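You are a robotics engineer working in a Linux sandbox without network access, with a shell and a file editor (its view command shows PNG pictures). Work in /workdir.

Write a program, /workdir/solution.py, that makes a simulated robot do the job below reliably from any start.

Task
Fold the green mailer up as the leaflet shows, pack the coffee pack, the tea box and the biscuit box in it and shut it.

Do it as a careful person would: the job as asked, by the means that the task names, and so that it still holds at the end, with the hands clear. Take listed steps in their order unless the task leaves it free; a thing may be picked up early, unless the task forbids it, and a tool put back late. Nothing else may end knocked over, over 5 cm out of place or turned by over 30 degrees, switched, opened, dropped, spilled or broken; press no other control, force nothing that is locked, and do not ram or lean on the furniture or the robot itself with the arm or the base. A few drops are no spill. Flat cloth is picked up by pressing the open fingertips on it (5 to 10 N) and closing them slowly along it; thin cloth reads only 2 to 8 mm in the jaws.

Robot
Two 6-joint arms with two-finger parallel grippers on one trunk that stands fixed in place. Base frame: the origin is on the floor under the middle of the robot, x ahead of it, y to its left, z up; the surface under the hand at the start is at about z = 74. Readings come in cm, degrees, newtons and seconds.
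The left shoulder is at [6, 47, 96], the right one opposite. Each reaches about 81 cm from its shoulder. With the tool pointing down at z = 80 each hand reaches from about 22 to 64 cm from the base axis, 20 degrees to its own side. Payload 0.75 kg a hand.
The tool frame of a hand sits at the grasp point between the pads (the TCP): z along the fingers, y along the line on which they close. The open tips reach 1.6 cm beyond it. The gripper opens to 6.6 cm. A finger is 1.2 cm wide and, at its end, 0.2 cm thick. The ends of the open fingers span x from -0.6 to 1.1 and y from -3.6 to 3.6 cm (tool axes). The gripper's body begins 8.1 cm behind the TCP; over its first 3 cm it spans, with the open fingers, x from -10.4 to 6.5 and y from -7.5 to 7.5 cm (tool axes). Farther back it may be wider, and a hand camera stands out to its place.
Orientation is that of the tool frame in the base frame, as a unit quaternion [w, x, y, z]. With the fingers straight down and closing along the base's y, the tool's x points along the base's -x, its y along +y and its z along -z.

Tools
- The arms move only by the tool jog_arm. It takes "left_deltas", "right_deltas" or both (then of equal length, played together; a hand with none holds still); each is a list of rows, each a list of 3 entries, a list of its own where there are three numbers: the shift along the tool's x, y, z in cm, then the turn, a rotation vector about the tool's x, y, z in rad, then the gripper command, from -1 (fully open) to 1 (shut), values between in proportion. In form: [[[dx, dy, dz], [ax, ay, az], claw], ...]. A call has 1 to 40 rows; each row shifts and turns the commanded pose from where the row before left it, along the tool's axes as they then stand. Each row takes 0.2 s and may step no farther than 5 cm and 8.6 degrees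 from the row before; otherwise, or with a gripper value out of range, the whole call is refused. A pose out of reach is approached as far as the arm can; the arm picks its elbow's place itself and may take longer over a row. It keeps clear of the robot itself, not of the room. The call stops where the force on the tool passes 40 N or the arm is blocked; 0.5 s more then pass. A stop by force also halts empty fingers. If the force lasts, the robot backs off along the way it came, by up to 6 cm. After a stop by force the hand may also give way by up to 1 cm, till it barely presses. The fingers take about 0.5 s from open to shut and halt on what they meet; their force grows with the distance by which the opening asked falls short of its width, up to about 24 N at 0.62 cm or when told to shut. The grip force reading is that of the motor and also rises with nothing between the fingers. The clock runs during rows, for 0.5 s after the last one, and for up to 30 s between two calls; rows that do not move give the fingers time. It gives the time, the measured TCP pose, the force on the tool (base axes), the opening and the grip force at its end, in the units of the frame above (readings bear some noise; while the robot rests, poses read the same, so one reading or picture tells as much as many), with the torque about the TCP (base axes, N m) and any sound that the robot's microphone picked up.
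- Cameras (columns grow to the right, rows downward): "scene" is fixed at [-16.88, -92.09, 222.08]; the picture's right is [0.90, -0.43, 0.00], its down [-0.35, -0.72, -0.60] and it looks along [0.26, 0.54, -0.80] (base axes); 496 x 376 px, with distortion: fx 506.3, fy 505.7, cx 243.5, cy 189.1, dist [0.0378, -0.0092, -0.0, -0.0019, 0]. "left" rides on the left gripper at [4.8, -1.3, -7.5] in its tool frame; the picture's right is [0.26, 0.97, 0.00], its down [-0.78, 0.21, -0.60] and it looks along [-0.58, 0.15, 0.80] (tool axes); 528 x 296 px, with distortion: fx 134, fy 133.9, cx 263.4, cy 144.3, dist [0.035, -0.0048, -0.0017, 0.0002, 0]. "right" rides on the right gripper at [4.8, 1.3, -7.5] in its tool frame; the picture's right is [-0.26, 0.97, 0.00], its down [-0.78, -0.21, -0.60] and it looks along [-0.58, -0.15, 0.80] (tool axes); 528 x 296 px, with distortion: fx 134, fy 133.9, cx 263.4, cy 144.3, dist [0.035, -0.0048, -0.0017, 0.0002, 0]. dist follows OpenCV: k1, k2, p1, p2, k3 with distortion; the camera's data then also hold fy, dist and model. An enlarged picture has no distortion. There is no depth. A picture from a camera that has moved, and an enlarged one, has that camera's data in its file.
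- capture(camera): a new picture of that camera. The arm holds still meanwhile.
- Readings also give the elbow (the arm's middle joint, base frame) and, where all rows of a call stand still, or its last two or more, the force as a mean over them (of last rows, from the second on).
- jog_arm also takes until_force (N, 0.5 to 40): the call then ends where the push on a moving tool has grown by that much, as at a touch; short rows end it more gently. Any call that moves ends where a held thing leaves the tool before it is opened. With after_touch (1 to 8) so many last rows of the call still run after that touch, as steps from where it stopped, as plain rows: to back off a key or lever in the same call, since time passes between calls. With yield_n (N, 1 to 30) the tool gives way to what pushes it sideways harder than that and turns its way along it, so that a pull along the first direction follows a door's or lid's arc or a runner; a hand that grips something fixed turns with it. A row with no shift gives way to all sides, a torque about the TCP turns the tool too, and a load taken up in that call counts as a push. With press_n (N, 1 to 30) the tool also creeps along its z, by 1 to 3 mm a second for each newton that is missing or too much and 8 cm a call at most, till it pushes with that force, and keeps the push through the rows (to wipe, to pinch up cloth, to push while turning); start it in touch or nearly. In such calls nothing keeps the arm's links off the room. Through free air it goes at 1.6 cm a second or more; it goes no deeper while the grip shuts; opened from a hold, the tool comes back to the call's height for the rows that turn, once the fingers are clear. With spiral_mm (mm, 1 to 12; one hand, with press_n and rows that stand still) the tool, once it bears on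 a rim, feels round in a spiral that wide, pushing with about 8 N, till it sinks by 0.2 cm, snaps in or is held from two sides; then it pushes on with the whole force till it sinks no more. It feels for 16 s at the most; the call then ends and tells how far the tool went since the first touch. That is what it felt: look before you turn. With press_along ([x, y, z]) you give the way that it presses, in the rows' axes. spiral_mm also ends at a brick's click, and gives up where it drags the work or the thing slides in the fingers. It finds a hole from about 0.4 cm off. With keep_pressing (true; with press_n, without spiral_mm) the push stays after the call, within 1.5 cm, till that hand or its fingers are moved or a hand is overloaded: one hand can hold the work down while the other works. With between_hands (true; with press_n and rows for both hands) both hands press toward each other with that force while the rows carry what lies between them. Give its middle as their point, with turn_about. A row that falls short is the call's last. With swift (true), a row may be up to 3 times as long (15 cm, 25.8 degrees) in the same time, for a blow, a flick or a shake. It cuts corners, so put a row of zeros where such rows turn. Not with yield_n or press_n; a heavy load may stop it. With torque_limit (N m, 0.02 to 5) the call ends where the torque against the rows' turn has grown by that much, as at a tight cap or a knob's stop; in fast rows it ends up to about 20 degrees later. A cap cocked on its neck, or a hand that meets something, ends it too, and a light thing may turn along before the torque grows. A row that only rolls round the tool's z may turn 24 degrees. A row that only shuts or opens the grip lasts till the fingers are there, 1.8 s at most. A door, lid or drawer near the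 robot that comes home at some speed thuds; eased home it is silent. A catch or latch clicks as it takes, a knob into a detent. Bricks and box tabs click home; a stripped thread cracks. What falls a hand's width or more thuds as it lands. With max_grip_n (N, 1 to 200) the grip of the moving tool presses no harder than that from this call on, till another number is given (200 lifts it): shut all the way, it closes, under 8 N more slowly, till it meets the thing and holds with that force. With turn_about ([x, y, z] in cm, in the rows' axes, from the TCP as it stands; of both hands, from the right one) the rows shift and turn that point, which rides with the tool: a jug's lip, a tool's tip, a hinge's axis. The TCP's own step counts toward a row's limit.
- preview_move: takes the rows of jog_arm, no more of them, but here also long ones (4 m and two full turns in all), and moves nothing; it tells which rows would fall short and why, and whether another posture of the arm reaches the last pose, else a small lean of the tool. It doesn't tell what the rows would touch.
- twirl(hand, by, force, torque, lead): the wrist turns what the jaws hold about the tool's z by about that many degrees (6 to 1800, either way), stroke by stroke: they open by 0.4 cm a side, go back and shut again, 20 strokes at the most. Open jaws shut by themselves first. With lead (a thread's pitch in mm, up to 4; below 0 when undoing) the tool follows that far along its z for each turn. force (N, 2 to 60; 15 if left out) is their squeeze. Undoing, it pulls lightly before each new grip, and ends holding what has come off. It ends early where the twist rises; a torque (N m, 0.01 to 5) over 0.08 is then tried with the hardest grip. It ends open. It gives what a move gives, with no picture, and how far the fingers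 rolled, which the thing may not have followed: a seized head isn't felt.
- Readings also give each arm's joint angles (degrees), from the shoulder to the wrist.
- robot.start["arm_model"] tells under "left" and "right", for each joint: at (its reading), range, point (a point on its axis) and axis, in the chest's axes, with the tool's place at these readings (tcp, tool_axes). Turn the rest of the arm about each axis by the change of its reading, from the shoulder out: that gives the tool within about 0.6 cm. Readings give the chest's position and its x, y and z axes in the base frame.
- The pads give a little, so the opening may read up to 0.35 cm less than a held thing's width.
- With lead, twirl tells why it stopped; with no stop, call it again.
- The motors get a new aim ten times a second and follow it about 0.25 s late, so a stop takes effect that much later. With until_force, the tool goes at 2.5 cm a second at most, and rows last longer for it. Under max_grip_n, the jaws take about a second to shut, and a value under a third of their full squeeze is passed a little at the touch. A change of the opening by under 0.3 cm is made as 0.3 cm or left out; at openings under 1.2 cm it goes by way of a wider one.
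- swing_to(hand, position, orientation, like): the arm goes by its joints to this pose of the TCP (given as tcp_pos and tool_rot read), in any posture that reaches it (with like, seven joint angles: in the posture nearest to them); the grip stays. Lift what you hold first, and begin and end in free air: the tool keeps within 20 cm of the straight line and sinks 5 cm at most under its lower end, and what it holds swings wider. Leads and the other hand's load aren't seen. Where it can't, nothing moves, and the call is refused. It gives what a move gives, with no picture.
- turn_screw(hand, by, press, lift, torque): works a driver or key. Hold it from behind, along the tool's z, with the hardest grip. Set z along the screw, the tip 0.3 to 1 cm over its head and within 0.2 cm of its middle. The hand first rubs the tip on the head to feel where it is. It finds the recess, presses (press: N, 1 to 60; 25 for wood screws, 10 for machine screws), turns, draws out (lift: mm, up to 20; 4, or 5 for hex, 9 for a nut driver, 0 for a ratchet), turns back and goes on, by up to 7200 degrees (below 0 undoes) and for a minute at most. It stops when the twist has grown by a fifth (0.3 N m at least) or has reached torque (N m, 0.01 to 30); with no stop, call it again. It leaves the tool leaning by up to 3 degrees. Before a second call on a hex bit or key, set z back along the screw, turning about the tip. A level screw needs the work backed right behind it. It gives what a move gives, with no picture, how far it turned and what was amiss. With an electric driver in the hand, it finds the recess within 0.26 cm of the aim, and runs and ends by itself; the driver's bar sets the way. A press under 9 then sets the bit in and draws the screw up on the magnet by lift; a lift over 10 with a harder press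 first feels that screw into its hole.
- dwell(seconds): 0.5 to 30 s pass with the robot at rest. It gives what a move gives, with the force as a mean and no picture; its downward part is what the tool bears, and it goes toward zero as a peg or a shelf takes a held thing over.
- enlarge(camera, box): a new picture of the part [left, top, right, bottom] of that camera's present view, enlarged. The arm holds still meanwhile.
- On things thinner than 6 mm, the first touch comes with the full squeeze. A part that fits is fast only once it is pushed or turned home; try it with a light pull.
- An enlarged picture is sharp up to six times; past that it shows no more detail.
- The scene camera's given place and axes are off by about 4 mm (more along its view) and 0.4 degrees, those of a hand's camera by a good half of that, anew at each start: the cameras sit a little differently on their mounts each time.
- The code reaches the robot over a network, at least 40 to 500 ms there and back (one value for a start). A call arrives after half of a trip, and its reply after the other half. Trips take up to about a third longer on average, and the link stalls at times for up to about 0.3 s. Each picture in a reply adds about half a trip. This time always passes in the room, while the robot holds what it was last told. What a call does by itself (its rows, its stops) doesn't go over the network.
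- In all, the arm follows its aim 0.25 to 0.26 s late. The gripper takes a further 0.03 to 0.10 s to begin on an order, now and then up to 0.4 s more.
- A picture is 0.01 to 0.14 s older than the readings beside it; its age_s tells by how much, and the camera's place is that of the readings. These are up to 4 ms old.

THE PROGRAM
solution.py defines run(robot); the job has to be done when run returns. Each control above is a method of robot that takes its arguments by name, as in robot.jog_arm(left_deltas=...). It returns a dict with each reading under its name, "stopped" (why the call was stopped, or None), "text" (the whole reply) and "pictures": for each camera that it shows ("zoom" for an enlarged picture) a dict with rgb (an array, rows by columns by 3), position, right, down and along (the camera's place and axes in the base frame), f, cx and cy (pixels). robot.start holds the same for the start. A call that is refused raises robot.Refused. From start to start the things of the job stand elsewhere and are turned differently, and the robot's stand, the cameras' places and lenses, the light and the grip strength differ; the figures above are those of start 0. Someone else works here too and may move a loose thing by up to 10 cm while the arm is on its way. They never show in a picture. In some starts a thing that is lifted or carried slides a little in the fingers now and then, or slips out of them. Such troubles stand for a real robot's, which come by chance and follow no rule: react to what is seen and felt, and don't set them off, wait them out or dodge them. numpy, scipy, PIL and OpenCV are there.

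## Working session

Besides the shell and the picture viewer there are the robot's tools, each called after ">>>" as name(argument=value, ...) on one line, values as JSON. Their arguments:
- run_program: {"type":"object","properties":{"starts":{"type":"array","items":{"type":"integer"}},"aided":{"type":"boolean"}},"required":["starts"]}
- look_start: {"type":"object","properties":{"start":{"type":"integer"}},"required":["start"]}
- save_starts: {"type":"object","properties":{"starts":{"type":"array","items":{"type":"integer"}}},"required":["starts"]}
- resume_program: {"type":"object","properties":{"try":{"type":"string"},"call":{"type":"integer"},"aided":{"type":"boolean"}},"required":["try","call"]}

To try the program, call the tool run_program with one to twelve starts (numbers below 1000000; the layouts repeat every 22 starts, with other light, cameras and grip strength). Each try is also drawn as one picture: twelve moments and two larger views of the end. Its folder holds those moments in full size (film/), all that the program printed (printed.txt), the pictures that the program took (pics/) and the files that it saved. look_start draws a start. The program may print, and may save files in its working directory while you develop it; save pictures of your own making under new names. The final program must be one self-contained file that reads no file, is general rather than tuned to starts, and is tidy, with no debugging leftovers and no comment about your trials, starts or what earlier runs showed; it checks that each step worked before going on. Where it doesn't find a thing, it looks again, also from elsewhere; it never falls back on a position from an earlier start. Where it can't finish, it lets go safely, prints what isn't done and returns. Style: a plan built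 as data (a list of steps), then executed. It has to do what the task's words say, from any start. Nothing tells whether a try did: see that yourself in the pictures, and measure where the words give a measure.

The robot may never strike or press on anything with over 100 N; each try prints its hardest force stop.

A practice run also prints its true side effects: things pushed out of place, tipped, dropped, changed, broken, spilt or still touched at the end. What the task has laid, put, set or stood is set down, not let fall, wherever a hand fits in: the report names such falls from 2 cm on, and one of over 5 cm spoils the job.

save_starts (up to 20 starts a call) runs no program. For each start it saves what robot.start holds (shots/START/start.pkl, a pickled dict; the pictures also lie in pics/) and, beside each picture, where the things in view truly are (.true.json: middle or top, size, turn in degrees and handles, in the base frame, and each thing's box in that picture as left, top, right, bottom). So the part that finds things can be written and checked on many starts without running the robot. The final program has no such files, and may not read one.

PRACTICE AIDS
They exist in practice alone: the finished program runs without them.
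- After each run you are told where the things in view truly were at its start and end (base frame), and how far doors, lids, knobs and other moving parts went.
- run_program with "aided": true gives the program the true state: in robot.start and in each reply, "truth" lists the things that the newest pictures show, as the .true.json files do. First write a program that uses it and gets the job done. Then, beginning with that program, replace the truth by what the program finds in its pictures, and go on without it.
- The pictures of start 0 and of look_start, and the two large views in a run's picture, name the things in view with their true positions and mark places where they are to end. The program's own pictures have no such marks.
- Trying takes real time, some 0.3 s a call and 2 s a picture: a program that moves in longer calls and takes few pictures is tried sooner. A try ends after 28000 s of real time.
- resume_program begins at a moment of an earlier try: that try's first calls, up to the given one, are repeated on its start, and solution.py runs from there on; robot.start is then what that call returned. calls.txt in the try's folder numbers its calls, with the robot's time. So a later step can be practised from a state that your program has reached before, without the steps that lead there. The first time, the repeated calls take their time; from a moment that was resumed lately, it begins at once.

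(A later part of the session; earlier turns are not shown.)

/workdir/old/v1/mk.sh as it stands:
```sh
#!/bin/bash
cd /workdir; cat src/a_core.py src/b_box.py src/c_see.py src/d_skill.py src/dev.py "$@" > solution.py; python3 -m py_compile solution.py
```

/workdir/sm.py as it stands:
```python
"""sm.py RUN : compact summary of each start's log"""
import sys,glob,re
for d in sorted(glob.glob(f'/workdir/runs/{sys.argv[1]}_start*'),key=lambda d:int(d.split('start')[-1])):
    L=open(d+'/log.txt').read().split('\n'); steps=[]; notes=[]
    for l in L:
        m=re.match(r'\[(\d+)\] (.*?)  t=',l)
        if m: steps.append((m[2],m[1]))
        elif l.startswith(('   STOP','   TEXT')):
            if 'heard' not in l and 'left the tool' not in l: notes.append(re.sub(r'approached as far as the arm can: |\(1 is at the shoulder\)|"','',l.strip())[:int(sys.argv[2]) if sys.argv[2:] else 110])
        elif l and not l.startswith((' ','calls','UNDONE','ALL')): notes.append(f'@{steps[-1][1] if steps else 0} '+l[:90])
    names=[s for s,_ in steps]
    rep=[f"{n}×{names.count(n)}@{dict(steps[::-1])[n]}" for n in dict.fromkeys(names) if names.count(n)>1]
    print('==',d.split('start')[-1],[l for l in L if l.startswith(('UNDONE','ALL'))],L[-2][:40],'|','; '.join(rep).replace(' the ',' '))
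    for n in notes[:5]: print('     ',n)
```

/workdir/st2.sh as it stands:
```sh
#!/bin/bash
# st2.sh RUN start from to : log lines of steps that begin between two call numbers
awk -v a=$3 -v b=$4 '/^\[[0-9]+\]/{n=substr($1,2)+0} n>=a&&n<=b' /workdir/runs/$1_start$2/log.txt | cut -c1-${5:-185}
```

>>> run_program(starts=[18,31,35,40,24,25,30,32], aided=true)

```text
start 18: the program ran to its end; ended at 1757 s after 635 calls; force stops 0; side effects: none; picture: runs/083_start18/film.png
truly, at the start (base frame, cm): green mailer middle [33.8, -3.8, 74.1], turned -118.0 degrees; coffee pack middle [21.8, 31.3, 75.6], turned -8.0 degrees; green mailer inside top [34.1, -4.0, 74.3], turned -118.0 degrees; tea box middle [41.9, 29.5, 75.5], turned 116.0 degrees; biscuit box middle [41.2, -31.8, 75.3], turned 48.0 degrees; green mailer left inner wall middle [43.5, 14.1, 74.1], turned to 0.0 degrees (shut 90.0, open 0.0); green mailer back wall middle [42.0, -8.3, 74.1], turned to -0.0 degrees (shut 90.0, open 0.0); green mailer right outer wall middle [27.4, -15.7, 74.1], turned to 0.0 degrees (shut 90.0, open 0.0); green mailer left wall top middle [41.9, 11.1, 74.1], turned to 0.0 degrees (shut 90.0, open 0.0); green mailer right back ear middle [35.8, -19.4, 74.1], turned to 0.0 degrees (shut 90.0, open 0.0); green mailer front wall middle [25.6, 0.6, 74.1], turned to 0.0 degrees (shut 90.0, open 0.0); green mailer right wall top middle [25.7, -18.8, 74.1], turned to 0.0 degrees (shut 90.0, open 0.0); green mailer left front ear middle [31.8, 11.7, 74.1], turned to -0.0 degrees (shut 90.0, open 0.0); green mailer right front ear middle [19.7, -10.7, 74.1], turned to -0.0 degrees (shut 90.0, open 0.0); green mailer left outer wall middle [40.2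, 8.0, 74.1], turned to 0.0 degrees (shut 90.0, open 0.0); green mailer lid middle [50.0, -12.6, 74.1], turned to -0.0 degrees (shut 90.0, open 0.0)
truly, at the end (base frame, cm): green mailer middle [36.0, -2.8, 74.1], turned -99.0 degrees; green mailer right wall top middle [34.3, -12.7, 80.4], turned to 94.8 degrees (shut 90.0, open 0.0); green mailer right outer wall middle [34.3, -13.0, 77.3], turned to 89.6 degrees (shut 90.0, open 0.0); green mailer right lid wing middle [34.5, -11.9, 77.9], turned to 89.0 degrees (shut 90.0, open 0.0); green mailer right inner wall middle [34.4, -12.3, 77.3], turned to 84.6 degrees (shut 90.0, open 0.0)
truly, parts that move: green mailer left inner wall turns from 90 (shut) to 0 (open) degrees: 0 at the start, 0 to 108.9 on the way, 85.1 at the end; green mailer back wall turns from 90 (shut) to 0 (open) degrees: -0 at the start, -0.6 to 161.3 on the way, 91.2 at the end; green mailer right outer wall turns from 90 (shut) to 0 (open) degrees: 0 at the start, 0 to 90.4 on the way, 89.6 at the end; green mailer left wall top turns from 90 (shut) to 0 (open) degrees: 0 at the start, -0.6 to 99 on the way, 94.3 at the end; green mailer right back ear turns from 90 (shut) to 0 (open) degrees: 0 at the start, -75.3 to 144.6 on the way, 89.6 at the end; green mailer front wall turns from 90 (shut) to 0 (open) degrees: 0 at the start, 0 to 128.1 on the way, 89.2 at the end; green mailer right wall top turns from 90 (shut) to 0 (open) degrees: 0 at the start, -0.3 to 99.1 on the way, 94.8 at the end; green mailer left front ear turns from 90 (shut) to 0 (open) degrees: -0 at the start, -0 to 154.6 on the way, 89.5 at the end

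start 31: the program ran to its end; ended at 1790 s after 653 calls; force stops 0; side effects: none; picture: runs/083_start31/film.png
truly, at the start (base frame, cm): green mailer middle [32.1, 9.1, 74.1], turned -117.0 degrees; coffee pack middle [30.6, 45.2, 75.6], turned 71.0 degrees; green mailer inside top [32.4, 9.0, 74.3], turned -117.0 degrees; tea box middle [50.6, 34.3, 75.5], turned -74.0 degrees; biscuit box middle [43.5, -33.0, 75.3], turned 13.0 degrees; green mailer right outer wall middle [26.0, -2.9, 74.1], turned to 0.0 degrees (shut 90.0, open 0.0); green mailer right wall top middle [24.5, -6.0, 74.1], turned to 0.0 degrees (shut 90.0, open 0.0); green mailer right back ear middle [34.6, -6.4, 74.1], turned to 0.0 degrees (shut 90.0, open 0.0); green mailer right inner wall middle [22.9, -9.1, 74.1], turned to 0.0 degrees (shut 90.0, open 0.0); green mailer right front ear middle [18.2, 1.9, 74.1], turned to -0.0 degrees (shut 90.0, open 0.0); green mailer back wall middle [40.4, 5.0, 74.1], turned to -0.0 degrees (shut 90.0, open 0.0); green mailer front wall middle [23.8, 13.3, 74.1], turned to 0.0 degrees (shut 90.0, open 0.0); green mailer right lid wing middle [43.5, -9.5, 74.1], turned to 0.0 degrees (shut 90.0, open 0.0); green mailer left inner wall middle [41.3, 27.4, 74.1], turned to 0.0 degrees (shut 90.0, open 0.0); green mailer left front ear middle [29.6, 24.6, 74.1], turned to -0.0 degrees (shut 90.0, open 0.0); green mailer left wall top middle [39.7, 24.3, 74.1], turned to 0.0 degrees (shut 90.0, open 0.0)
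truly, at the end (base frame, cm): green mailer right wall top middle [35.8, -12.8, 80.4], turned to 94.4 degrees (shut 90.0, open 0.0); green mailer right outer wall middle [35.7, -13.2, 77.3], turned to 89.6 degrees (shut 90.0, open 0.0); green mailer right lid wing middle [35.9, -12.0, 77.9], turned to 88.9 degrees (shut 90.0, open 0.0); green mailer right inner wall middle [35.8, -12.4, 77.3], turned to 85.0 degrees (shut 90.0, open 0.0)
truly, parts that move: green mailer right outer wall turns from 90 (shut) to 0 (open) degrees: 0 at the start, 0 to 90.4 on the way, 89.6 at the end; green mailer right wall top turns from 90 (shut) to 0 (open) degrees: 0 at the start, -0.6 to 99.7 on the way, 94.4 at the end; green mailer right back ear turns from 90 (shut) to 0 (open) degrees: 0 at the start, -59.3 to 149.7 on the way, 89.6 at the end; green mailer right inner wall turns from 90 (shut) to 0 (open) degrees: 0 at the start, 0 to 109.2 on the way, 85 at the end; green mailer right front ear turns from 90 (shut) to 0 (open) degrees: -0 at the start, -0 to 154.1 on the way, 89.5 at the end; green mailer back wall turns from 90 (shut) to 0 (open) degrees: -0 at the start, -0.6 to 156.3 on the way, 91.2 at the end; green mailer front wall turns from 90 (shut) to 0 (open) degrees: 0 at the start, 0 to 131.7 on the way, 89.2 at the end; green mailer right lid wing turns from 90 (shut) to 0 (open) degrees: 0 at the start, -7.9 to 92.8 on the way, 88.9 at the end

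start 35: the program ran to its end; ended at 1996 s after 719 calls; force stops 0; side effects: none; picture: runs/083_start35/film.png
truly, at the start (base frame, cm): green mailer middle [26.7, 2.2, 74.1], turned -95.0 degrees; coffee pack middle [22.5, 34.0, 75.6], turned -172.0 degrees; green mailer inside top [27.1, 2.1, 74.3], turned -95.0 degrees; tea box middle [56.1, 26.1, 75.5], turned -170.0 degrees; biscuit box middle [35.9, -34.1, 75.3], turned 124.0 degrees; green mailer left inner wall middle [28.6, 22.5, 74.1], turned to 0.0 degrees (shut 90.0, open 0.0); green mailer left wall top middle [28.3, 19.1, 74.1], turned to 0.0 degrees (shut 90.0, open 0.0); green mailer left back ear middle [37.0, 14.0, 74.1], turned to 0.0 degrees (shut 90.0, open 0.0); green mailer left outer wall middle [28.0, 15.6, 74.1], turned to 0.0 degrees (shut 90.0, open 0.0); green mailer right outer wall middle [25.4, -11.3, 74.1], turned to 0.0 degrees (shut 90.0, open 0.0); green mailer right back ear middle [34.6, -11.4, 74.1], turned to 0.0 degrees (shut 90.0, open 0.0); green mailer right wall top middle [25.1, -14.7, 74.1], turned to 0.0 degrees (shut 90.0, open 0.0); green mailer right inner wall middle [24.7, -18.2, 74.1], turned to 0.0 degrees (shut 90.0, open 0.0); green mailer left lid wing middle [46.3, 11.9, 74.1], turned to 0.0 degrees (shut 90.0, open 0.0); green mailer back wall middle [36.0, 1.3, 74.1], turned to -0.0 degrees (shut 90.0, open 0.0); green mailer right front ear middle [16.3, -9.6, 74.1], turned to -0.0 degrees (shut 90.0, open 0.0)
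truly, at the end (base frame, cm): green mailer middle [37.2, -2.4, 74.1], turned -98.0 degrees; green mailer right wall top middle [35.8, -12.3, 80.4], turned to 93.8 degrees (shut 90.0, open 0.0); green mailer right front ear middle [32.4, -11.8, 77.2], turned to 89.5 degrees (shut 90.0, open 0.0); green mailer right outer wall middle [35.8, -12.6, 77.3], turned to 89.6 degrees (shut 90.0, open 0.0); green mailer right lid wing middle [36.0, -11.5, 77.9], turned to 88.8 degrees (shut 90.0, open 0.0); green mailer right inner wall middle [35.9, -11.9, 77.3], turned to 85.7 degrees (shut 90.0, open 0.0)
truly, parts that move: green mailer left inner wall turns from 90 (shut) to 0 (open) degrees: 0 at the start, 0 to 109.7 on the way, 85.8 at the end; green mailer left wall top turns from 90 (shut) to 0 (open) degrees: 0 at the start, -0.5 to 99.1 on the way, 93.7 at the end; green mailer left back ear turns from 90 (shut) to 0 (open) degrees: 0 at the start, -75.3 to 149.1 on the way, 89.6 at the end; green mailer left outer wall turns from 90 (shut) to 0 (open) degrees: 0 at the start, -0.1 to 90.4 on the way, 89.6 at the end; green mailer right outer wall turns from 90 (shut) to 0 (open) degrees: 0 at the start, 0 to 90.4 on the way, 89.6 at the end; green mailer right back ear turns from 90 (shut) to 0 (open) degrees: 0 at the start, -75.3 to 147.1 on the way, 89.6 at the end; green mailer right wall top turns from 90 (shut) to 0 (open) degrees: 0 at the start, -0.6 to 99.4 on the way, 93.8 at the end; green mailer right inner wall turns from 90 (shut) to 0 (open) degrees: 0 at the start, 0 to 110.3 on the way, 85.7 at the end

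start 40: the program ran to its end; ended at 1652 s after 652 calls; force stops 0; side effects: none; picture: runs/083_start40/film.png
truly, at the start (base frame, cm): green mailer middle [33.8, -3.8, 74.1], turned -118.0 degrees; coffee pack middle [21.8, 31.3, 75.6], turned -8.0 degrees; green mailer inside top [34.1, -4.0, 74.3], turned -118.0 degrees; tea box middle [41.9, 29.5, 75.5], turned 116.0 degrees; biscuit box middle [41.2, -31.8, 75.3], turned 48.0 degrees; green mailer right outer wall middle [27.4, -15.7, 74.1], turned to 0.0 degrees (shut 90.0, open 0.0); green mailer back wall middle [42.0, -8.3, 74.1], turned to -0.0 degrees (shut 90.0, open 0.0); green mailer right back ear middle [35.8, -19.4, 74.1], turned to 0.0 degrees (shut 90.0, open 0.0); green mailer right wall top middle [25.7, -18.8, 74.1], turned to 0.0 degrees (shut 90.0, open 0.0); green mailer left inner wall middle [43.5, 14.1, 74.1], turned to 0.0 degrees (shut 90.0, open 0.0); green mailer left front ear middle [31.8, 11.7, 74.1], turned to -0.0 degrees (shut 90.0, open 0.0); green mailer front wall middle [25.6, 0.6, 74.1], turned to 0.0 degrees (shut 90.0, open 0.0); green mailer left wall top middle [41.9, 11.1, 74.1], turned to 0.0 degrees (shut 90.0, open 0.0); green mailer right front ear middle [19.7, -10.7, 74.1], turned to -0.0 degrees (shut 90.0, open 0.0); green mailer right inner wall middle [24.1, -21.8, 74.1], turned to 0.0 degrees (shut 90.0, open 0.0); green mailer left outer wall middle [40.2, 8.0, 74.1], turned to 0.0 degrees (shut 90.0, open 0.0)
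truly, at the end (base frame, cm): green mailer middle [36.5, -3.0, 74.1], turned -95.0 degrees; green mailer right wall top middle [35.6, -13.0, 80.4], turned to 94.1 degrees (shut 90.0, open 0.0); green mailer right outer wall middle [35.5, -13.3, 77.3], turned to 89.6 degrees (shut 90.0, open 0.0); green mailer right lid wing middle [35.7, -12.2, 77.9], turned to 88.9 degrees (shut 90.0, open 0.0); green mailer right inner wall middle [35.6, -12.6, 77.3], turned to 85.3 degrees (shut 90.0, open 0.0)
truly, parts that move: green mailer right outer wall turns from 90 (shut) to 0 (open) degrees: 0 at the start, 0 to 90.4 on the way, 89.6 at the end; green mailer back wall turns from 90 (shut) to 0 (open) degrees: -0 at the start, -0.7 to 155 on the way, 91.2 at the end; green mailer right back ear turns from 90 (shut) to 0 (open) degrees: 0 at the start, -55.2 to 149.4 on the way, 89.6 at the end; green mailer right wall top turns from 90 (shut) to 0 (open) degrees: 0 at the start, -0.7 to 99.6 on the way, 94.1 at the end; green mailer left inner wall turns from 90 (shut) to 0 (open) degrees: 0 at the start, 0 to 109.8 on the way, 85.9 at the end; green mailer left front ear turns from 90 (shut) to 0 (open) degrees: -0 at the start, -0 to 153.8 on the way, 89.5 at the end; green mailer front wall turns from 90 (shut) to 0 (open) degrees: 0 at the start, 0 to 110.8 on the way, 89.2 at the end; green mailer left wall top turns from 90 (shut) to 0 (open) degrees: 0 at the start, -0.6 to 95.8 on the way, 93.8 at the end

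start 24: the program ran to its end; ended at 1616 s after 663 calls; force stops 0; side effects: none; picture: runs/083_start24/film.png
truly, at the start (base frame, cm): green mailer middle [29.8, 2.7, 74.1], turned -118.0 degrees; coffee pack middle [23.4, 33.0, 75.6], turned 137.0 degrees; green mailer inside top [30.2, 2.6, 74.3], turned -118.0 degrees; tea box middle [48.6, 33.1, 75.5], turned -95.0 degrees; biscuit box middle [48.1, -32.5, 75.3], turned 161.0 degrees; green mailer left inner wall middle [39.4, 20.8, 74.1], turned to 0.0 degrees (shut 90.0, open 0.0); green mailer left wall top middle [37.8, 17.8, 74.1], turned to 0.0 degrees (shut 90.0, open 0.0); green mailer left outer wall middle [36.2, 14.7, 74.1], turned to 0.0 degrees (shut 90.0, open 0.0); green mailer left front ear middle [27.7, 18.3, 74.1], turned to -0.0 degrees (shut 90.0, open 0.0); green mailer left back ear middle [43.9, 9.7, 74.1], turned to 0.0 degrees (shut 90.0, open 0.0); green mailer right outer wall middle [23.5, -9.2, 74.1], turned to 0.0 degrees (shut 90.0, open 0.0); green mailer right back ear middle [32.0, -12.8, 74.1], turned to 0.0 degrees (shut 90.0, open 0.0); green mailer right wall top middle [21.9, -12.3, 74.1], turned to 0.0 degrees (shut 90.0, open 0.0); green mailer front wall middle [21.6, 7.1, 74.1], turned to 0.0 degrees (shut 90.0, open 0.0); green mailer right inner wall middle [20.3, -15.3, 74.1], turned to 0.0 degrees (shut 90.0, open 0.0); green mailer back wall middle [38.1, -1.6, 74.1], turned to -0.0 degrees (shut 90.0, open 0.0)
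truly, at the end (base frame, cm): green mailer right wall top middle [36.1, -12.7, 80.4], turned to 94.8 degrees (shut 90.0, open 0.0); green mailer right outer wall middle [36.1, -13.0, 77.3], turned to 89.6 degrees (shut 90.0, open 0.0); green mailer right lid wing middle [36.2, -11.9, 77.9], turned to 89.0 degrees (shut 90.0, open 0.0); green mailer right inner wall middle [36.2, -12.3, 77.3], turned to 84.6 degrees (shut 90.0, open 0.0)
truly, parts that move: green mailer left inner wall turns from 90 (shut) to 0 (open) degrees: 0 at the start, 0 to 109.5 on the way, 85.3 at the end; green mailer left wall top turns from 90 (shut) to 0 (open) degrees: 0 at the start, -0.6 to 98 on the way, 94.1 at the end; green mailer left outer wall turns from 90 (shut) to 0 (open) degrees: 0 at the start, -0.1 to 90.5 on the way, 89.6 at the end; green mailer left front ear turns from 90 (shut) to 0 (open) degrees: -0 at the start, -0 to 154.4 on the way, 89.5 at the end; green mailer left back ear turns from 90 (shut) to 0 (open) degrees: 0 at the start, -52.6 to 149.4 on the way, 89.6 at the end; green mailer right outer wall turns from 90 (shut) to 0 (open) degrees: 0 at the start, 0 to 90.4 on the way, 89.6 at the end; green mailer right back ear turns from 90 (shut) to 0 (open) degrees: 0 at the start, -56.1 to 148 on the way, 89.6 at the end; green mailer right wall top turns from 90 (shut) to 0 (open) degrees: 0 at the start, -0.3 to 99.9 on the way, 94.8 at the end

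start 25: the program ran to its end; ended at 1656 s after 683 calls; force stops 1, the hardest at 40 N; side effects: none; picture: runs/083_start25/film.png
truly, at the start (base frame, cm): green mailer middle [23.7, 0.2, 74.1], turned -85.0 degrees; coffee pack middle [29.1, 36.5, 75.6], turned -63.0 degrees; green mailer inside top [24.1, 0.2, 74.3], turned -85.0 degrees; tea box middle [52.2, 27.9, 75.5], turned -49.0 degrees; biscuit box middle [42.7, -30.3, 75.3], turned 104.0 degrees; green mailer right back ear middle [33.8, -11.8, 74.1], turned to 0.0 degrees (shut 90.0, open 0.0); green mailer right outer wall middle [24.8, -13.3, 74.1], turned to 0.0 degrees (shut 90.0, open 0.0); green mailer right wall top middle [25.0, -16.8, 74.1], turned to 0.0 degrees (shut 90.0, open 0.0); green mailer right lid wing middle [43.1, -9.9, 74.1], turned to 0.0 degrees (shut 90.0, open 0.0); green mailer right inner wall middle [25.3, -20.2, 74.1], turned to 0.0 degrees (shut 90.0, open 0.0); green mailer back wall middle [33.0, 0.9, 74.1], turned to -0.0 degrees (shut 90.0, open 0.0); green mailer lid middle [42.1, 1.6, 74.1], turned to -0.0 degrees (shut 90.0, open 0.0); green mailer right front ear middle [15.6, -13.3, 74.1], turned to -0.0 degrees (shut 90.0, open 0.0); green mailer left back ear middle [31.8, 13.6, 74.1], turned to 0.0 degrees (shut 90.0, open 0.0); green mailer tuck flap middle [50.8, 2.3, 74.1], turned to -0.0 degrees (shut 90.0, open 0.0); green mailer left lid wing middle [41.3, 13.1, 74.1], turned to 0.0 degrees (shut 90.0, open 0.0)
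truly, at the end (base frame, cm): green mailer right wall top middle [35.6, -13.3, 80.4], turned to 94.8 degrees (shut 90.0, open 0.0); green mailer right outer wall middle [35.6, -13.6, 77.3], turned to 89.6 degrees (shut 90.0, open 0.0); green mailer right lid wing middle [35.7, -12.5, 77.9], turned to 89.0 degrees (shut 90.0, open 0.0); green mailer right inner wall middle [35.7, -12.9, 77.3], turned to 84.6 degrees (shut 90.0, open 0.0)
truly, parts that move: green mailer right back ear turns from 90 (shut) to 0 (open) degrees: 0 at the start, -77.8 to 148.7 on the way, 89.6 at the end; green mailer right outer wall turns from 90 (shut) to 0 (open) degrees: 0 at the start, -0.3 to 90.4 on the way, 89.6 at the end; green mailer right wall top turns from 90 (shut) to 0 (open) degrees: 0 at the start, -0.5 to 100 on the way, 94.8 at the end; green mailer right lid wing turns from 90 (shut) to 0 (open) degrees: 0 at the start, -8 to 93.5 on the way, 89 at the end; green mailer right inner wall turns from 90 (shut) to 0 (open) degrees: 0 at the start, 0 to 109 on the way, 84.6 at the end; green mailer back wall turns from 90 (shut) to 0 (open) degrees: -0 at the start, -0.8 to 162 on the way, 91.1 at the end; green mailer lid turns from 90 (shut) to 0 (open) degrees: -0 at the start, -51.4 to 91.1 on the way, 91.1 at the end; green mailer right front ear turns from 90 (shut) to 0 (open) degrees: -0 at the start, -0 to 150.7 on the way, 89.5 at the end

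start 30: the program ran to its end; ended at 1671 s after 708 calls; force stops 0; side effects: none; picture: runs/083_start30/film.png
truly, at the start (base frame, cm): green mailer middle [30.4, 6.4, 74.1], turned -71.0 degrees; coffee pack middle [23.3, 40.5, 75.6], turned 10.0 degrees; green mailer inside top [30.8, 6.6, 74.3], turned -71.0 degrees; tea box middle [40.0, 36.5, 75.5], turned -162.0 degrees; biscuit box middle [50.7, -34.4, 75.3], turned 173.0 degrees; green mailer left back ear middle [34.9, 21.5, 74.1], turned to 0.0 degrees (shut 90.0, open 0.0); green mailer left lid wing middle [44.2, 23.4, 74.1], turned to 0.0 degrees (shut 90.0, open 0.0); green mailer right outer wall middle [34.9, -6.3, 74.1], turned to 0.0 degrees (shut 90.0, open 0.0); green mailer left wall top middle [24.8, 22.5, 74.1], turned to 0.0 degrees (shut 90.0, open 0.0); green mailer left inner wall middle [23.7, 25.7, 74.1], turned to 0.0 degrees (shut 90.0, open 0.0); green mailer right wall top middle [36.0, -9.6, 74.1], turned to 0.0 degrees (shut 90.0, open 0.0); green mailer left outer wall middle [26.0, 19.2, 74.1], turned to 0.0 degrees (shut 90.0, open 0.0); green mailer right back ear middle [43.3, -2.6, 74.1], turned to 0.0 degrees (shut 90.0, open 0.0); green mailer right inner wall middle [37.1, -12.8, 74.1], turned to 0.0 degrees (shut 90.0, open 0.0); green mailer right front ear middle [26.0, -8.6, 74.1], turned to -0.0 degrees (shut 90.0, open 0.0); green mailer back wall middle [39.2, 9.5, 74.1], turned to -0.0 degrees (shut 90.0, open 0.0)
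truly, at the end (base frame, cm): green mailer right wall top middle [32.6, -11.2, 80.4], turned to 93.5 degrees (shut 90.0, open 0.0); green mailer right outer wall middle [32.6, -11.5, 77.3], turned to 89.6 degrees (shut 90.0, open 0.0); green mailer right lid wing middle [32.8, -10.5, 77.9], turned to 88.8 degrees (shut 90.0, open 0.0); green mailer right inner wall middle [32.7, -10.9, 77.3], turned to 86.1 degrees (shut 90.0, open 0.0); green mailer left wall top middle [36.7, 8.4, 80.4], turned to 94.7 degrees (shut 90.0, open 0.0)
truly, parts that move: green mailer left back ear turns from 90 (shut) to 0 (open) degrees: 0 at the start, -57.4 to 153.9 on the way, 89.6 at the end; green mailer left lid wing turns from 90 (shut) to 0 (open) degrees: 0 at the start, -16.5 to 91.8 on the way, 89 at the end; green mailer right outer wall turns from 90 (shut) to 0 (open) degrees: 0 at the start, 0 to 90.4 on the way, 89.6 at the end; green mailer left wall top turns from 90 (shut) to 0 (open) degrees: 0 at the start, -0.6 to 96.8 on the way, 94.7 at the end; green mailer left inner wall turns from 90 (shut) to 0 (open) degrees: 0 at the start, -0.2 to 109.5 on the way, 84.6 at the end; green mailer right wall top turns from 90 (shut) to 0 (open) degrees: 0 at the start, -0.5 to 99.5 on the way, 93.5 at the end; green mailer left outer wall turns from 90 (shut) to 0 (open) degrees: 0 at the start, -0.1 to 90.4 on the way, 89.6 at the end; green mailer right back ear turns from 90 (shut) to 0 (open) degrees: 0 at the start, -60.7 to 148.2 on the way, 89.6 at the end

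start 32: the program ran to its end; ended at 1722 s after 649 calls; force stops 0; side effects: none; picture: runs/083_start32/film.png
truly, at the start (base frame, cm): green mailer middle [29.0, -3.1, 74.1], turned -58.0 degrees; coffee pack middle [51.9, 28.5, 75.6], turned -131.0 degrees; green mailer inside top [29.3, -2.9, 74.3], turned -58.0 degrees; tea box middle [31.9, 34.9, 75.5], turned 66.0 degrees; biscuit box middle [34.1, -31.9, 75.3], turned 34.0 degrees; green mailer right outer wall middle [36.1, -14.6, 74.1], turned to 0.0 degrees (shut 90.0, open 0.0); green mailer right wall top middle [37.9, -17.6, 74.1], turned to 0.0 degrees (shut 90.0, open 0.0); green mailer right front ear middle [27.9, -18.8, 74.1], turned to -0.0 degrees (shut 90.0, open 0.0); green mailer right inner wall middle [39.7, -20.5, 74.1], turned to 0.0 degrees (shut 90.0, open 0.0); green mailer right back ear middle [43.5, -9.1, 74.1], turned to 0.0 degrees (shut 90.0, open 0.0); green mailer front wall middle [21.1, -8.0, 74.1], turned to 0.0 degrees (shut 90.0, open 0.0); green mailer left back ear middle [30.1, 12.6, 74.1], turned to 0.0 degrees (shut 90.0, open 0.0); green mailer back wall middle [36.9, 1.8, 74.1], turned to -0.0 degrees (shut 90.0, open 0.0); green mailer left lid wing middle [38.7, 16.5, 74.1], turned to 0.0 degrees (shut 90.0, open 0.0); green mailer left wall top middle [20.1, 11.4, 74.1], turned to 0.0 degrees (shut 90.0, open 0.0); green mailer left outer wall middle [21.9, 8.4, 74.1], turned to 0.0 degrees (shut 90.0, open 0.0)
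truly, at the end (base frame, cm): green mailer right wall top middle [34.9, -12.3, 80.4], turned to 93.8 degrees (shut 90.0, open 0.0); green mailer right outer wall middle [34.8, -12.6, 77.3], turned to 89.6 degrees (shut 90.0, open 0.0); green mailer right lid wing middle [35.0, -11.5, 77.9], turned to 89.0 degrees (shut 90.0, open 0.0); green mailer right inner wall middle [34.9, -11.9, 77.3], turned to 85.6 degrees (shut 90.0, open 0.0)
truly, parts that move: green mailer right outer wall turns from 90 (shut) to 0 (open) degrees: 0 at the start, 0 to 90.4 on the way, 89.6 at the end; green mailer right wall top turns from 90 (shut) to 0 (open) degrees: 0 at the start, -0.3 to 99.3 on the way, 93.8 at the end; green mailer right front ear turns from 90 (shut) to 0 (open) degrees: -0 at the start, -0 to 152.4 on the way, 89.5 at the end; green mailer right inner wall turns from 90 (shut) to 0 (open) degrees: 0 at the start, 0 to 108 on the way, 85.6 at the end; green mailer right back ear turns from 90 (shut) to 0 (open) degrees: 0 at the start, -74.7 to 145.7 on the way, 89.6 at the end; green mailer front wall turns from 90 (shut) to 0 (open) degrees: 0 at the start, 0 to 128.4 on the way, 89.2 at the end; green mailer left back ear turns from 90 (shut) to 0 (open) degrees: 0 at the start, -74.7 to 149.1 on the way, 89.6 at the end; green mailer back wall turns from 90 (shut) to 0 (open) degrees: -0 at the start, -0.7 to 161.1 on the way, 91.2 at the end
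```

```bash
cd /workdir; cp -r src old/src_083; python3 sm.py 083 | cut -c1-260; for r in runs/083_*; do echo "${r:5} $(awk '/^\[/{on=($0~/push the blank|raise the front/)} on&&/look #/{match($0,/\[[^]]*\]/); printf "%s ", substr($0,RSTART,RLENGTH); if(match($0,/FW=[0-9\/]*/)) printf "%s ",substr($0,RSTART,RLENGTH)}' $r/log.txt | sed 's/  */ /g') | $(grep 'look #' $r/log.txt | tail -1 | cut -c1-140 | sed 's/.*\]//')"; done
```

```text
== 18 ['ALL DONE'] calls 635 pics 184 real 1892 cpu 225 | 
== 24 ['ALL DONE'] calls 663 pics 195 real 1796 cpu 228 | lift right wing×2@121
== 25 ['ALL DONE'] calls 683 pics 198 real 1817 cpu 228 | lift right wing×2@125; push blank outward×2@222
      STOP 228 stopped in row 7 (right hand): the force on the tool passed its limit at 40 N (t
      @222 push the blank outward: an arm was stopped: stopped in row 7 (right hand): the force on th
== 30 ['ALL DONE'] calls 708 pics 207 real 1838 cpu 238 | lay blank straight×2@109; tuck flap in×3@636
== 31 ['ALL DONE'] calls 653 pics 194 real 1932 cpu 241 | push blank outward×2@180; leave room for a wing beside coffee pack×2@506
      TEXT 185 [right hand out of reach, row 3 (row 3: the arm would meet the robots body; short by 1.0 cm and 0.0 d
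      TEXT 186 [right hand out of reach, row 5 (row 5: the arm would meet the robots body; short by 0.6 cm and 0.0 d
      TEXT 187 [right hand out of reach, row 4 (row 4: the arm would meet the robots body; short by 0.3 cm and 0.0 d
== 32 ['ALL DONE'] calls 649 pics 189 real 1843 cpu 222 | leave room for a wing beside coffee pack×2@502
== 35 ['ALL DONE'] calls 719 pics 213 real 2057 cpu 235 | set coffee pack aside×2@84; lift right wing×3@150
      @84 set the coffee pack aside: the hand cannot get over the coffee pack
== 40 ['ALL DONE'] calls 652 pics 184 real 1793 cpu 224 | 
083_start18 [43.2 -2.6 0.5] [42.5 -3.9 5.5] FW=77  |   LID=87/91 FLAP=136/89! LW=81/89 RW=83/89
083_start24 [43.1 -2.3 1.3] FW=7/14 [43.3 -2.3 1.8] FW=81/79  |   LID=95/91 FLAP=102/89!
083_start25 [34. -1.2 -4.7] [43.5 -2. -0.3] [46.7 -3.2 8.9] FW=64  |   LID=98/91 FLAP=99/88! LW=82/89
083_start30 [43.2 -1.6 -1.6] [43.6 -1.9 -1.5] FW=79  |   LID=92 FLAP=91/89
083_start31 [30.4 -0.3 -4.8] [30.4 -0.3 -4.8] [30.4 -0.3 -4.9] [30.4 -0.3 -4.8] [43.3 -1.9 -0. ] [43.6 -2.1 1.4] FW=80/78  |   LID=100/91 FLAP=112/89! LW=80/89
083_start32 [43.1 -2. 0.9] FW=9/14 [43.6 -2.4 1.3] FW=77  |   LID=89 FLAP=91/89 LW=81/89 RW=80/89
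083_start35 [43. -1.6 -0.2] [46.4 -2.7 10. ] FW=61  |   LID=101/91! FLAP=96/89 RW=82/89
083_start40 [43.2 -2.1 -0.1] [45.7 -2.8 7.7] FW=66  |   LID=90 FLAP=134/89! RW=83/89
```

```bash
cd /workdir && ./st2.sh 083 35 84 135 150; ./st2.sh 083 18 84 105 150; ./st2.sh 083 30 600 710 190
```

```text
[84] set the coffee pack aside  t=223
   good #93 cof 2 [21.9 33.8 97.5] 0.97 err [-0.28 -0.08  0.14] 
   good #101 cof 2 [22.3 33.9 96. ] 0.98 err [-0.18 -0.23 -0.36] 
set the coffee pack aside: the hand cannot get over the coffee pack
   look #114 [26.2  2.  -5.7]  err [ 0.   -0.   -0.02] [1.0, 1.0, 1.0, 1.0, 0.96] 
[114] set the coffee pack aside  t=296
   good #119 cof 2 [23.4 34.6 96.9] 0.95 err [ 0.01 -0.27  0.54] 
   good #121 cof 1 [ 23.3  34.9 275.4] 0.84 err [-0.05  0.04 -0.96] 
   good #134 cof 2 [30.  39.2 -0.6] 0.94 err [0.21 0.18 0.04] 
[134] lay the blank straight  t=340
   look #150 [30.9 -0.3 -3.5]  err [-0.05  0.06  0.11] [1.0, 1.0, 1.0, 1.0, 0.99] 
[86] set the coffee pack aside  t=222
   good #93 cof 1 [ 21.  36. 106.] 1.0 err [-1.73  3.72 23.98] 
   good #99 cof 1 [ 30.   41.4 322.9] 0.8 err [ 1.77 -0.28 89.88] 
   good #101 cof 1 [ 28.   41.9 232.3] 0.98 err [-0.23  0.26 -0.72] 
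   good #105 cof 2 [ 27.9  41.7 413.8] 0.98 err [-0.32  0.01  0.78] 
   good #107 cof 1 [ 27.9  41.6 413.2] 0.99 err [-0.32 -0.05  0.18] 
   good #117 cof 1 [29.8 47.8 -1.5] 0.99 err [-0.48 -0.23 -0.52] 
[620] draw the box near  t=1462
   look #636 [37.4 -3.1 -4. ]  err [-0.07 -0.04 -0.25] [0.98, 0.94, 0.98, 0.97, 0.99] 
[636] tuck the flap in  t=1500
   look #653 [36.3 -2.3 -6.9]  err [-0.24 -0.06 -0.14] [0.99, 0.99, 0.99, 0.97, 0.99]  LID=51 FLAP=64
[653] tuck the flap in  t=1537
   look #670 [ 35.   -1.9 -10.4]  err [-0.21 -0.05 -0.63] [0.99, 0.99, 0.99, 0.97, 0.98]  LW=94/88
[670] tuck the flap in  t=1572
   STOP 677 stopped in row 4 (left hand): the held thing left the tool; the commanded pose i
   look #690 [ 34.6  -1.5 -11.5]  err [-0.13 -0.02  0.25] [0.98, 0.96, 0.98, 0.96, 0.96]  LID=68 FLAP=102
[690] press the lid shut  t=1609
   look #705 [ 34.6  -1.4 -11.7]  err [-0.15 -0.04  0.08] [0.98, 0.96, 0.97, 0.96, 0.96]  LID=92 FLAP=91/89
ALL DONE
calls 708 pics 207 real 1838 cpu 238
```

```bash
cd /workdir && cat mk.sh && wc -l src/*.py && cat src/e_fold.py
```

```text
#!/bin/bash
# mk.sh [python lines for the dev build]; mk.sh final
cd /workdir; cat src/[a-g]_*.py > solution.py
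if [ "$1" != final ]; then cat src/dev.py >> solution.py; for l in "$@"; do echo "$l" >> solution.py; done; fi
python3 -m py_compile solution.py
   399 src/a_core.py
   170 src/b_box.py
   348 src/c_see.py
   321 src/d_skill.py
   127 src/dev.py
   226 src/e_fold.py
   321 src/f_pack.py
   139 src/g_plan.py
  2051 total


# ---------------------------------------------------------------- folding the tray

# For an ear's fold: how the wrist leans toward u and v, and the tool's roll, for the left hand.
EAR_WRISTS = {
    'front': np.array([(-20, -3, 12, 105), (60, -5, 17, 105), (100, -8, 16, 90), (130, -4, 14, 90), (160, -2, 14, 90)]),
    'back': np.array([(-60, -17, 55, -35), (-20, -16, 54, -30), (30, -16, 53, -18), (100, -15, 53, 0),
                      (130, -19, 51, 13), (160, -28, 48, 25)]),
}


def span(first, last, step):
    """Even steps from first to last, without the first."""
    return np.linspace(first, last, int(abs(last - first) / step) + 2)[1:]


class Folder(Handler):
    """Folds the blank into a tray. Card springs back, so each crease is bent well past its angle."""

    def lift_wing(self):
        """Turns the right wing up a little with a fingertip against its edge, so that a finger gets under the lid."""
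        def at(angle, radius=5.47, inward=0.0, upward=0.0):
            along, across = Z * sin(angle) - Y * cos(angle), Z * cos(angle) + Y * sin(angle)
            point = vec(19.8, -9.18, CARD / 2) + along * radius - across * 0.1
            return self.box.pose(point, lean(-90, 22, 90), OPEN, -1, upward * across - inward * along)

        rig, force, outside = self.rig, 12, 6.4
        self.press_down('left', (19.8, 5), lean(90, 20), 20, check=True)
        self.travel('right', shifted(at(0, outside), 6 * Z))
        rig.move({'right': [shifted(at(0, outside), Z), at(0, outside), at(0, outside, upward=-2)]}, step=1.5, rest=1)
        rig.move({'right': at(0, upward=-2)}, step=0.3)
        rig.move({'right': at(0, inward=force, upward=-2)}, rest=2)
        rig.move({'right': [at(0, inward=force, upward=up) for up in (-1.5, -1, -0.5, 0, 0.5)]})
        for first, last in ((0, 7), (7, 15), (15, 45)):
            angles = np.linspace(first, last, 8)[1:]
            rig.move({'right': [at(a, inward=force, upward=min(1 + a / 4, force / 4)) for a in angles]}, rest=2)
        rig.move({'right': [at(45), at(45, 7), shifted(at(0, 7.5), 6 * Z)]}, step=1.5)
        self.lift_off('left')

    def fork(self, angle, v=-10, crease=6.15):
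        """The open right hand with one finger under the lid, which is turned up about a crease."""
        point = vec(crease, 0, CARD / 2) + turn(-Y, angle) @ vec(19.35 - crease, v, 0.1)
        return self.box.pose(point, lean(-90, 58, np.interp(angle, [15, 90], [90, 0])), OPEN, -1)

    def get_under_lid(self):
        """Slides a finger in under the right wing; gives the angle at which it meets the lid."""
        u, _, w = self.box.spot('lid', 19.35, 0)
        start = np.clip(np.degrees(np.arctan2(w, u - 6.15)) - 10, 0, 80)
        self.travel('right', shifted(self.fork(start, -17), 5 * Z))
        self.rig.move({'right': [shifted(self.fork(start, -16), Z), self.fork(start, -16)]}, rest=1)
        self.rig.move({'right': self.fork(start)}, step=1, rest=1)
        return start

    def bend_front_wall(self):
        """Holds the front wall down and lifts the rest of the blank, so that this wall stays ajar."""
        rig = self.rig
        self.press_down('left', (-7.1, 3), turn(Y, 14) @ lean(90, 22), 20, check=True)
        self.get_under_lid()
        rig.move({'right': [self.fork(angle, crease=-6.15) for angle in span(0, 42, 6)]}, step=2, rest=1)
        rig.wait(5)
        rig.move({'right': [self.fork(angle, crease=-6.15) for angle in span(42, 0, 6)]}, step=2, rest=1)
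        rig.move({'right': [self.fork(0, -17), shifted(self.fork(0, -18), 5 * Z)]}, step=1.5)
        self.lift_off('left')

    def raise_back_wall(self):
        """Swings the lid over with the open right hand, then presses the back wall's crease with the left."""
        rig, box, fork, hinge = self.rig, self.box, self.fork, vec(6.15, 0, CARD / 2)

        def thumb(angle, force=0, v=3):
            point = hinge + turn(-Y, angle) @ vec(5.2, v, -np.interp(angle, [92, 120], [1, 0.2]))
            return box.pose(point, tilt(30, 30, 20), push=(0, 0, -force))

        def swing(first, last):
            rig.move({'right': [fork(angle) for angle in span(first, last, 8)]}, rest=1)
            self.note({'back wall': last, 'lid': 0})

        self.press_down('left', (-2.2, 6), lean(90, 30), 20, -0.8, check=True)
        swing(self.get_under_lid(), 92)
        rig.wait(6)
        swing(92, 45)
        self.lift_off('left')
        self.press_down('left', (1.8, 19.5), lean(90, 40), 24, OPEN)
        swing(45, 134)
        rig.wait(6)
        self.lift_off('left', 12)
        self.travel('left', shifted(thumb(134), 8 * Z))
        rig.move({'left': [shifted(thumb(134), Z), thumb(134), thumb(138, 8)]}, step=1.5, rest=1)
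        rig.move({'right': [fork(134, -19), shifted(fork(134, -22), 4 * Z)]})
        self.press_down('right', (1.8, -19.5), lean(-90, 40), 20, OPEN)
        rig.move({'left': [thumb(145, 20), thumb(150, 30)]}, step=0.5, rest=1)
        rig.wait(18)
        rig.move({'left': [*map(thumb, (150, 135, 120, 105, 92, 85)), shifted(thumb(85, v=14), 6 * Z)]}, step=1)
        self.lift_off('right')

    def raise_front_wall(self):
        def at(angle, radius=5.0):
            v = np.interp(angle, [50, 110], [7.5, 2.8])
            behind = np.interp(angle, [0, 10, 90, 100], [-0.1, 0.1, 0.1, 0.2])
            point = vec(-6.15, v, CARD / 2) + turn(Y, angle) @ vec(-radius, 0, -behind)
            return self.box.pose(point, lean(180, 22, -90), np.interp(angle, [10, 40], [OPEN, 0]), 1)

        rig = self.rig
        self.press_down('left', (2.9, 13.5), lean(90, 45), 28, grip_for(5.4), check=True)
        self.travel('right', shifted(at(0, 7.5), 6 * Z))
        rig.move({'right': at(0, 7.5)}, step=1.5)
        scoop = [at(0, 6), at(10, 5.7), at(25, 5.4), at(40, 5.2)]
        rig.move({'right': [*scoop, *map(at, span(40, 140, 12))]}, step=0.7, rest=1)
        rig.wait(10)
        rig.move({'right': [*map(at, (120, 100, 72)), shifted(at(72), 8 * Z)]})
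        self.lift_off('left')

    def fold_ear(self, hand, end, top, place):
        """Sweeps an ear round into the tray with a fingertip."""
        self.clamp(OTHER[hand], place)
        rig, box, side, way = self.rig, self.box, SIDE[hand], 1 if end == 'back' else -1
        wall = box.folds[end + ' wall']
        up, inward = vec(way * cos(wall), 0, sin(wall)), vec(-way * sin(wall), 0, cos(wall))

        def at(angle):
            height, radius, gap = 3.2, 4.6, 0.8
            if end == 'back':
                height = np.interp(angle, [0, 50], [2, height])
                radius = np.interp(angle, [-70, -30, 20], [7, 5, radius])
                gap = np.interp(angle, [-70, -30], [0, gap])
            along, across = side * Y * cos(angle) + inward * sin(angle), inward * cos(angle) - side * Y * sin(angle)
            point = vec(way * 6.15, side * 10, CARD / 2) + up * height + along * radius - across * gap
            keys = EAR_WRISTS[end]
            return box.pose(point, mirrored(hand, tilt(*(np.interp(angle, keys[:, 0], k) for k in keys.T[1:]))))

        start = min(box.folds[f'{hand} {end} ear'] - 25, 20)
        self.travel(hand, shifted(backed(at(start), 4), 4 * Z))
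        rig.move({hand: [backed(at(start), 4), at(start), *map(at, span(start, top, 10))]}, step=1.5, rest=1)
        rig.wait(10)
        rig.move({hand: [*map(at, span(top, 80, 10)), shifted(at(80), 7 * Z)]}, step=1.5)

    def curl_side(self, hand, place):
        """Gets a finger under a side and leads it over the ears, so that its creases keep a curl."""
        self.clamp(OTHER[hand], place)
        rig, side = self.rig, SIDE[hand]

        def at(v, w, u=-2, leaning=22, grip=0):
            axes = mirrored(hand, turn(Y, -10) @ lean(90, leaning, -90))
            return self.box.pose((u, side * v, w), axes, grip, side)

        def scoop(v, w):
            return at(v, w, -2.5, 40, OPEN)

        self.travel(hand, scoop(24.8, 7))
        rig.move({hand: scoop(24.8, 0.4)}, step=1.5)
        self.tip_back(16)
        rig.move({hand: scoop(21.8, 0.4)}, step=0.7, rest=1)
        self.tip_back(0)
        over = [(8.5, 10), (6.2, 8.8), (5.2, 6.4), (5.5, 5)]
        way = [(21, 2, -1.5, 33, -0.7), (19.5, 4.4, -1, 25, -0.3), (16, 7, -1), (12, 9.3, -1.5), *over]
        rig.move({hand: [at(*p) for p in way]}, step=1.2, rest=1)
        rig.wait(6)
        rig.move({hand: [at(*p) for p in over[::-1] + [(12, 11), (15, 14)]]}, step=1.5)

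    def right_back_wall(self, hand):
        """Pushes the back wall upright by the lid; where it leans, its ears stand in the way of the side."""
        def at(angle, v=9.3):
            point = self.box.but({'back wall': angle}).spot('lid', 20, v * SIDE[hand], -0.3)
            return self.box.pose(point, mirrored(hand, lean(100, 52)))

        self.travel(hand, at(66, 20))
        self.rig.move({hand: [at(66), at(88)]}, step=1.5, rest=3)
        self.rig.move({hand: [at(72), at(68, 20)]})
        self.note({'back wall': 90})

    def roll_side(self, hand, place):
        """Takes the curled side between the jaws, closes it round the ears and presses its tabs into the floor."""
        self.clamp(OTHER[hand], place)
        if not self.locked:
            self.right_back_wall(hand)
        rig, side = self.rig, SIDE[hand]

        def jaws(outer_v, outer_w, inner_v, inner_w, down=0):
            across = vec(outer_v - inner_v, inner_w - outer_w)
            axes = mirrored(hand, turn(Y, -20) @ lean(90, np.degrees(np.arctan2(across[1], across[0])), -90))
            grip = grip_for(np.linalg.norm(across) - 0.2)
            return self.box.pose((-2.4, side * outer_v, outer_w), axes, grip, side, (0, 0, -down))

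        def thumb(w, force=0):
            axes = mirrored(hand, turn(Y, -15) @ lean(90, 0, 180))
            return self.box.pose((-2, side * 9.7, w), axes, push=(0, 0, -force))

        self.travel(hand, jaws(18, 12, 15.5, 17.5))
        rig.move({hand: [jaws(18, 4.5, 15.5, 10), jaws(16, 3.5, 13.5, 9), jaws(10.7, 3.5, 8.2, 8.8)]}, step=2)
        closing = [(3.5, 8.4, 7.2, 2), (3.5, 8.45, 6, 6), (3.4, 8.4, 4.9, 6), (2.8, 8.1, 3.4, 4), (1.9, 7.8, 1.7)]
        rig.move({hand: [jaws(10.7, *rest) for rest in closing]}, step=0.5, turn_step=3, rest=1, max_grip_n=200)
        shut, clicks = jaws(10.1, 2, 9.9, 2), rig.clicks
        for _ in range(3):
            rig.move({hand: [jaws(10.7, 2, 8.7, 2), shut]}, step=0.3, rest=4)
            rig.move({hand: shut}, rest=2, max_grip_n=10)
            rig.move({hand: shut._replace(push=-26 * Z)}, rest=4)
            rig.move({hand: shut})
            rig.move({hand: shut._replace(grip=grip_for(2))}, rest=3, max_grip_n=200)
            if rig.clicks > clicks:
                break
        rig.move({hand: [jaws(11.6, 2, 8.4, 2), backed(jaws(11.6, 2, 8.4, 2), 7.5)]})
        if rig.clicks > clicks or hand + ' inner wall' in self.locked:
            self.note({hand + panel: 90 for panel in (' outer wall', ' inner wall')})
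            self.travel(hand, thumb(11))
            rig.move({hand: thumb(8)}, rest=1)
            for force in (10, 25):
                rig.move({hand: thumb(6.7, force)}, step=0.5, rest=3)
            rig.move({hand: [thumb(6.7), thumb(12)]})
            self.locked.add(hand + ' inner wall')
        else:
            raise Trouble('the tabs did not click home')

    def on_lid(self, angle, along, v, inward):
        return self.box.but({'lid': angle}).spot('lid', 12.45 + along, v, inward)

    def lean_lid_back(self):
        """Bends the lid back, out of the way of the hands."""
        def at(angle):
            return self.box.pose(self.on_lid(angle, 11, 5, 0.3), tilt(-45, 20, -90))

        self.clamp('right')
        start = self.box.folds['lid'] + 15
        self.travel('left', backed(at(start), 6))
        self.rig.move({'left': [at(start), *map(at, span(start, -60, 15))]}, step=2, rest=1)
        self.rig.wait(8)
        self.rig.move({'left': [at(-30), at(0), at(15)]}, step=2)
```

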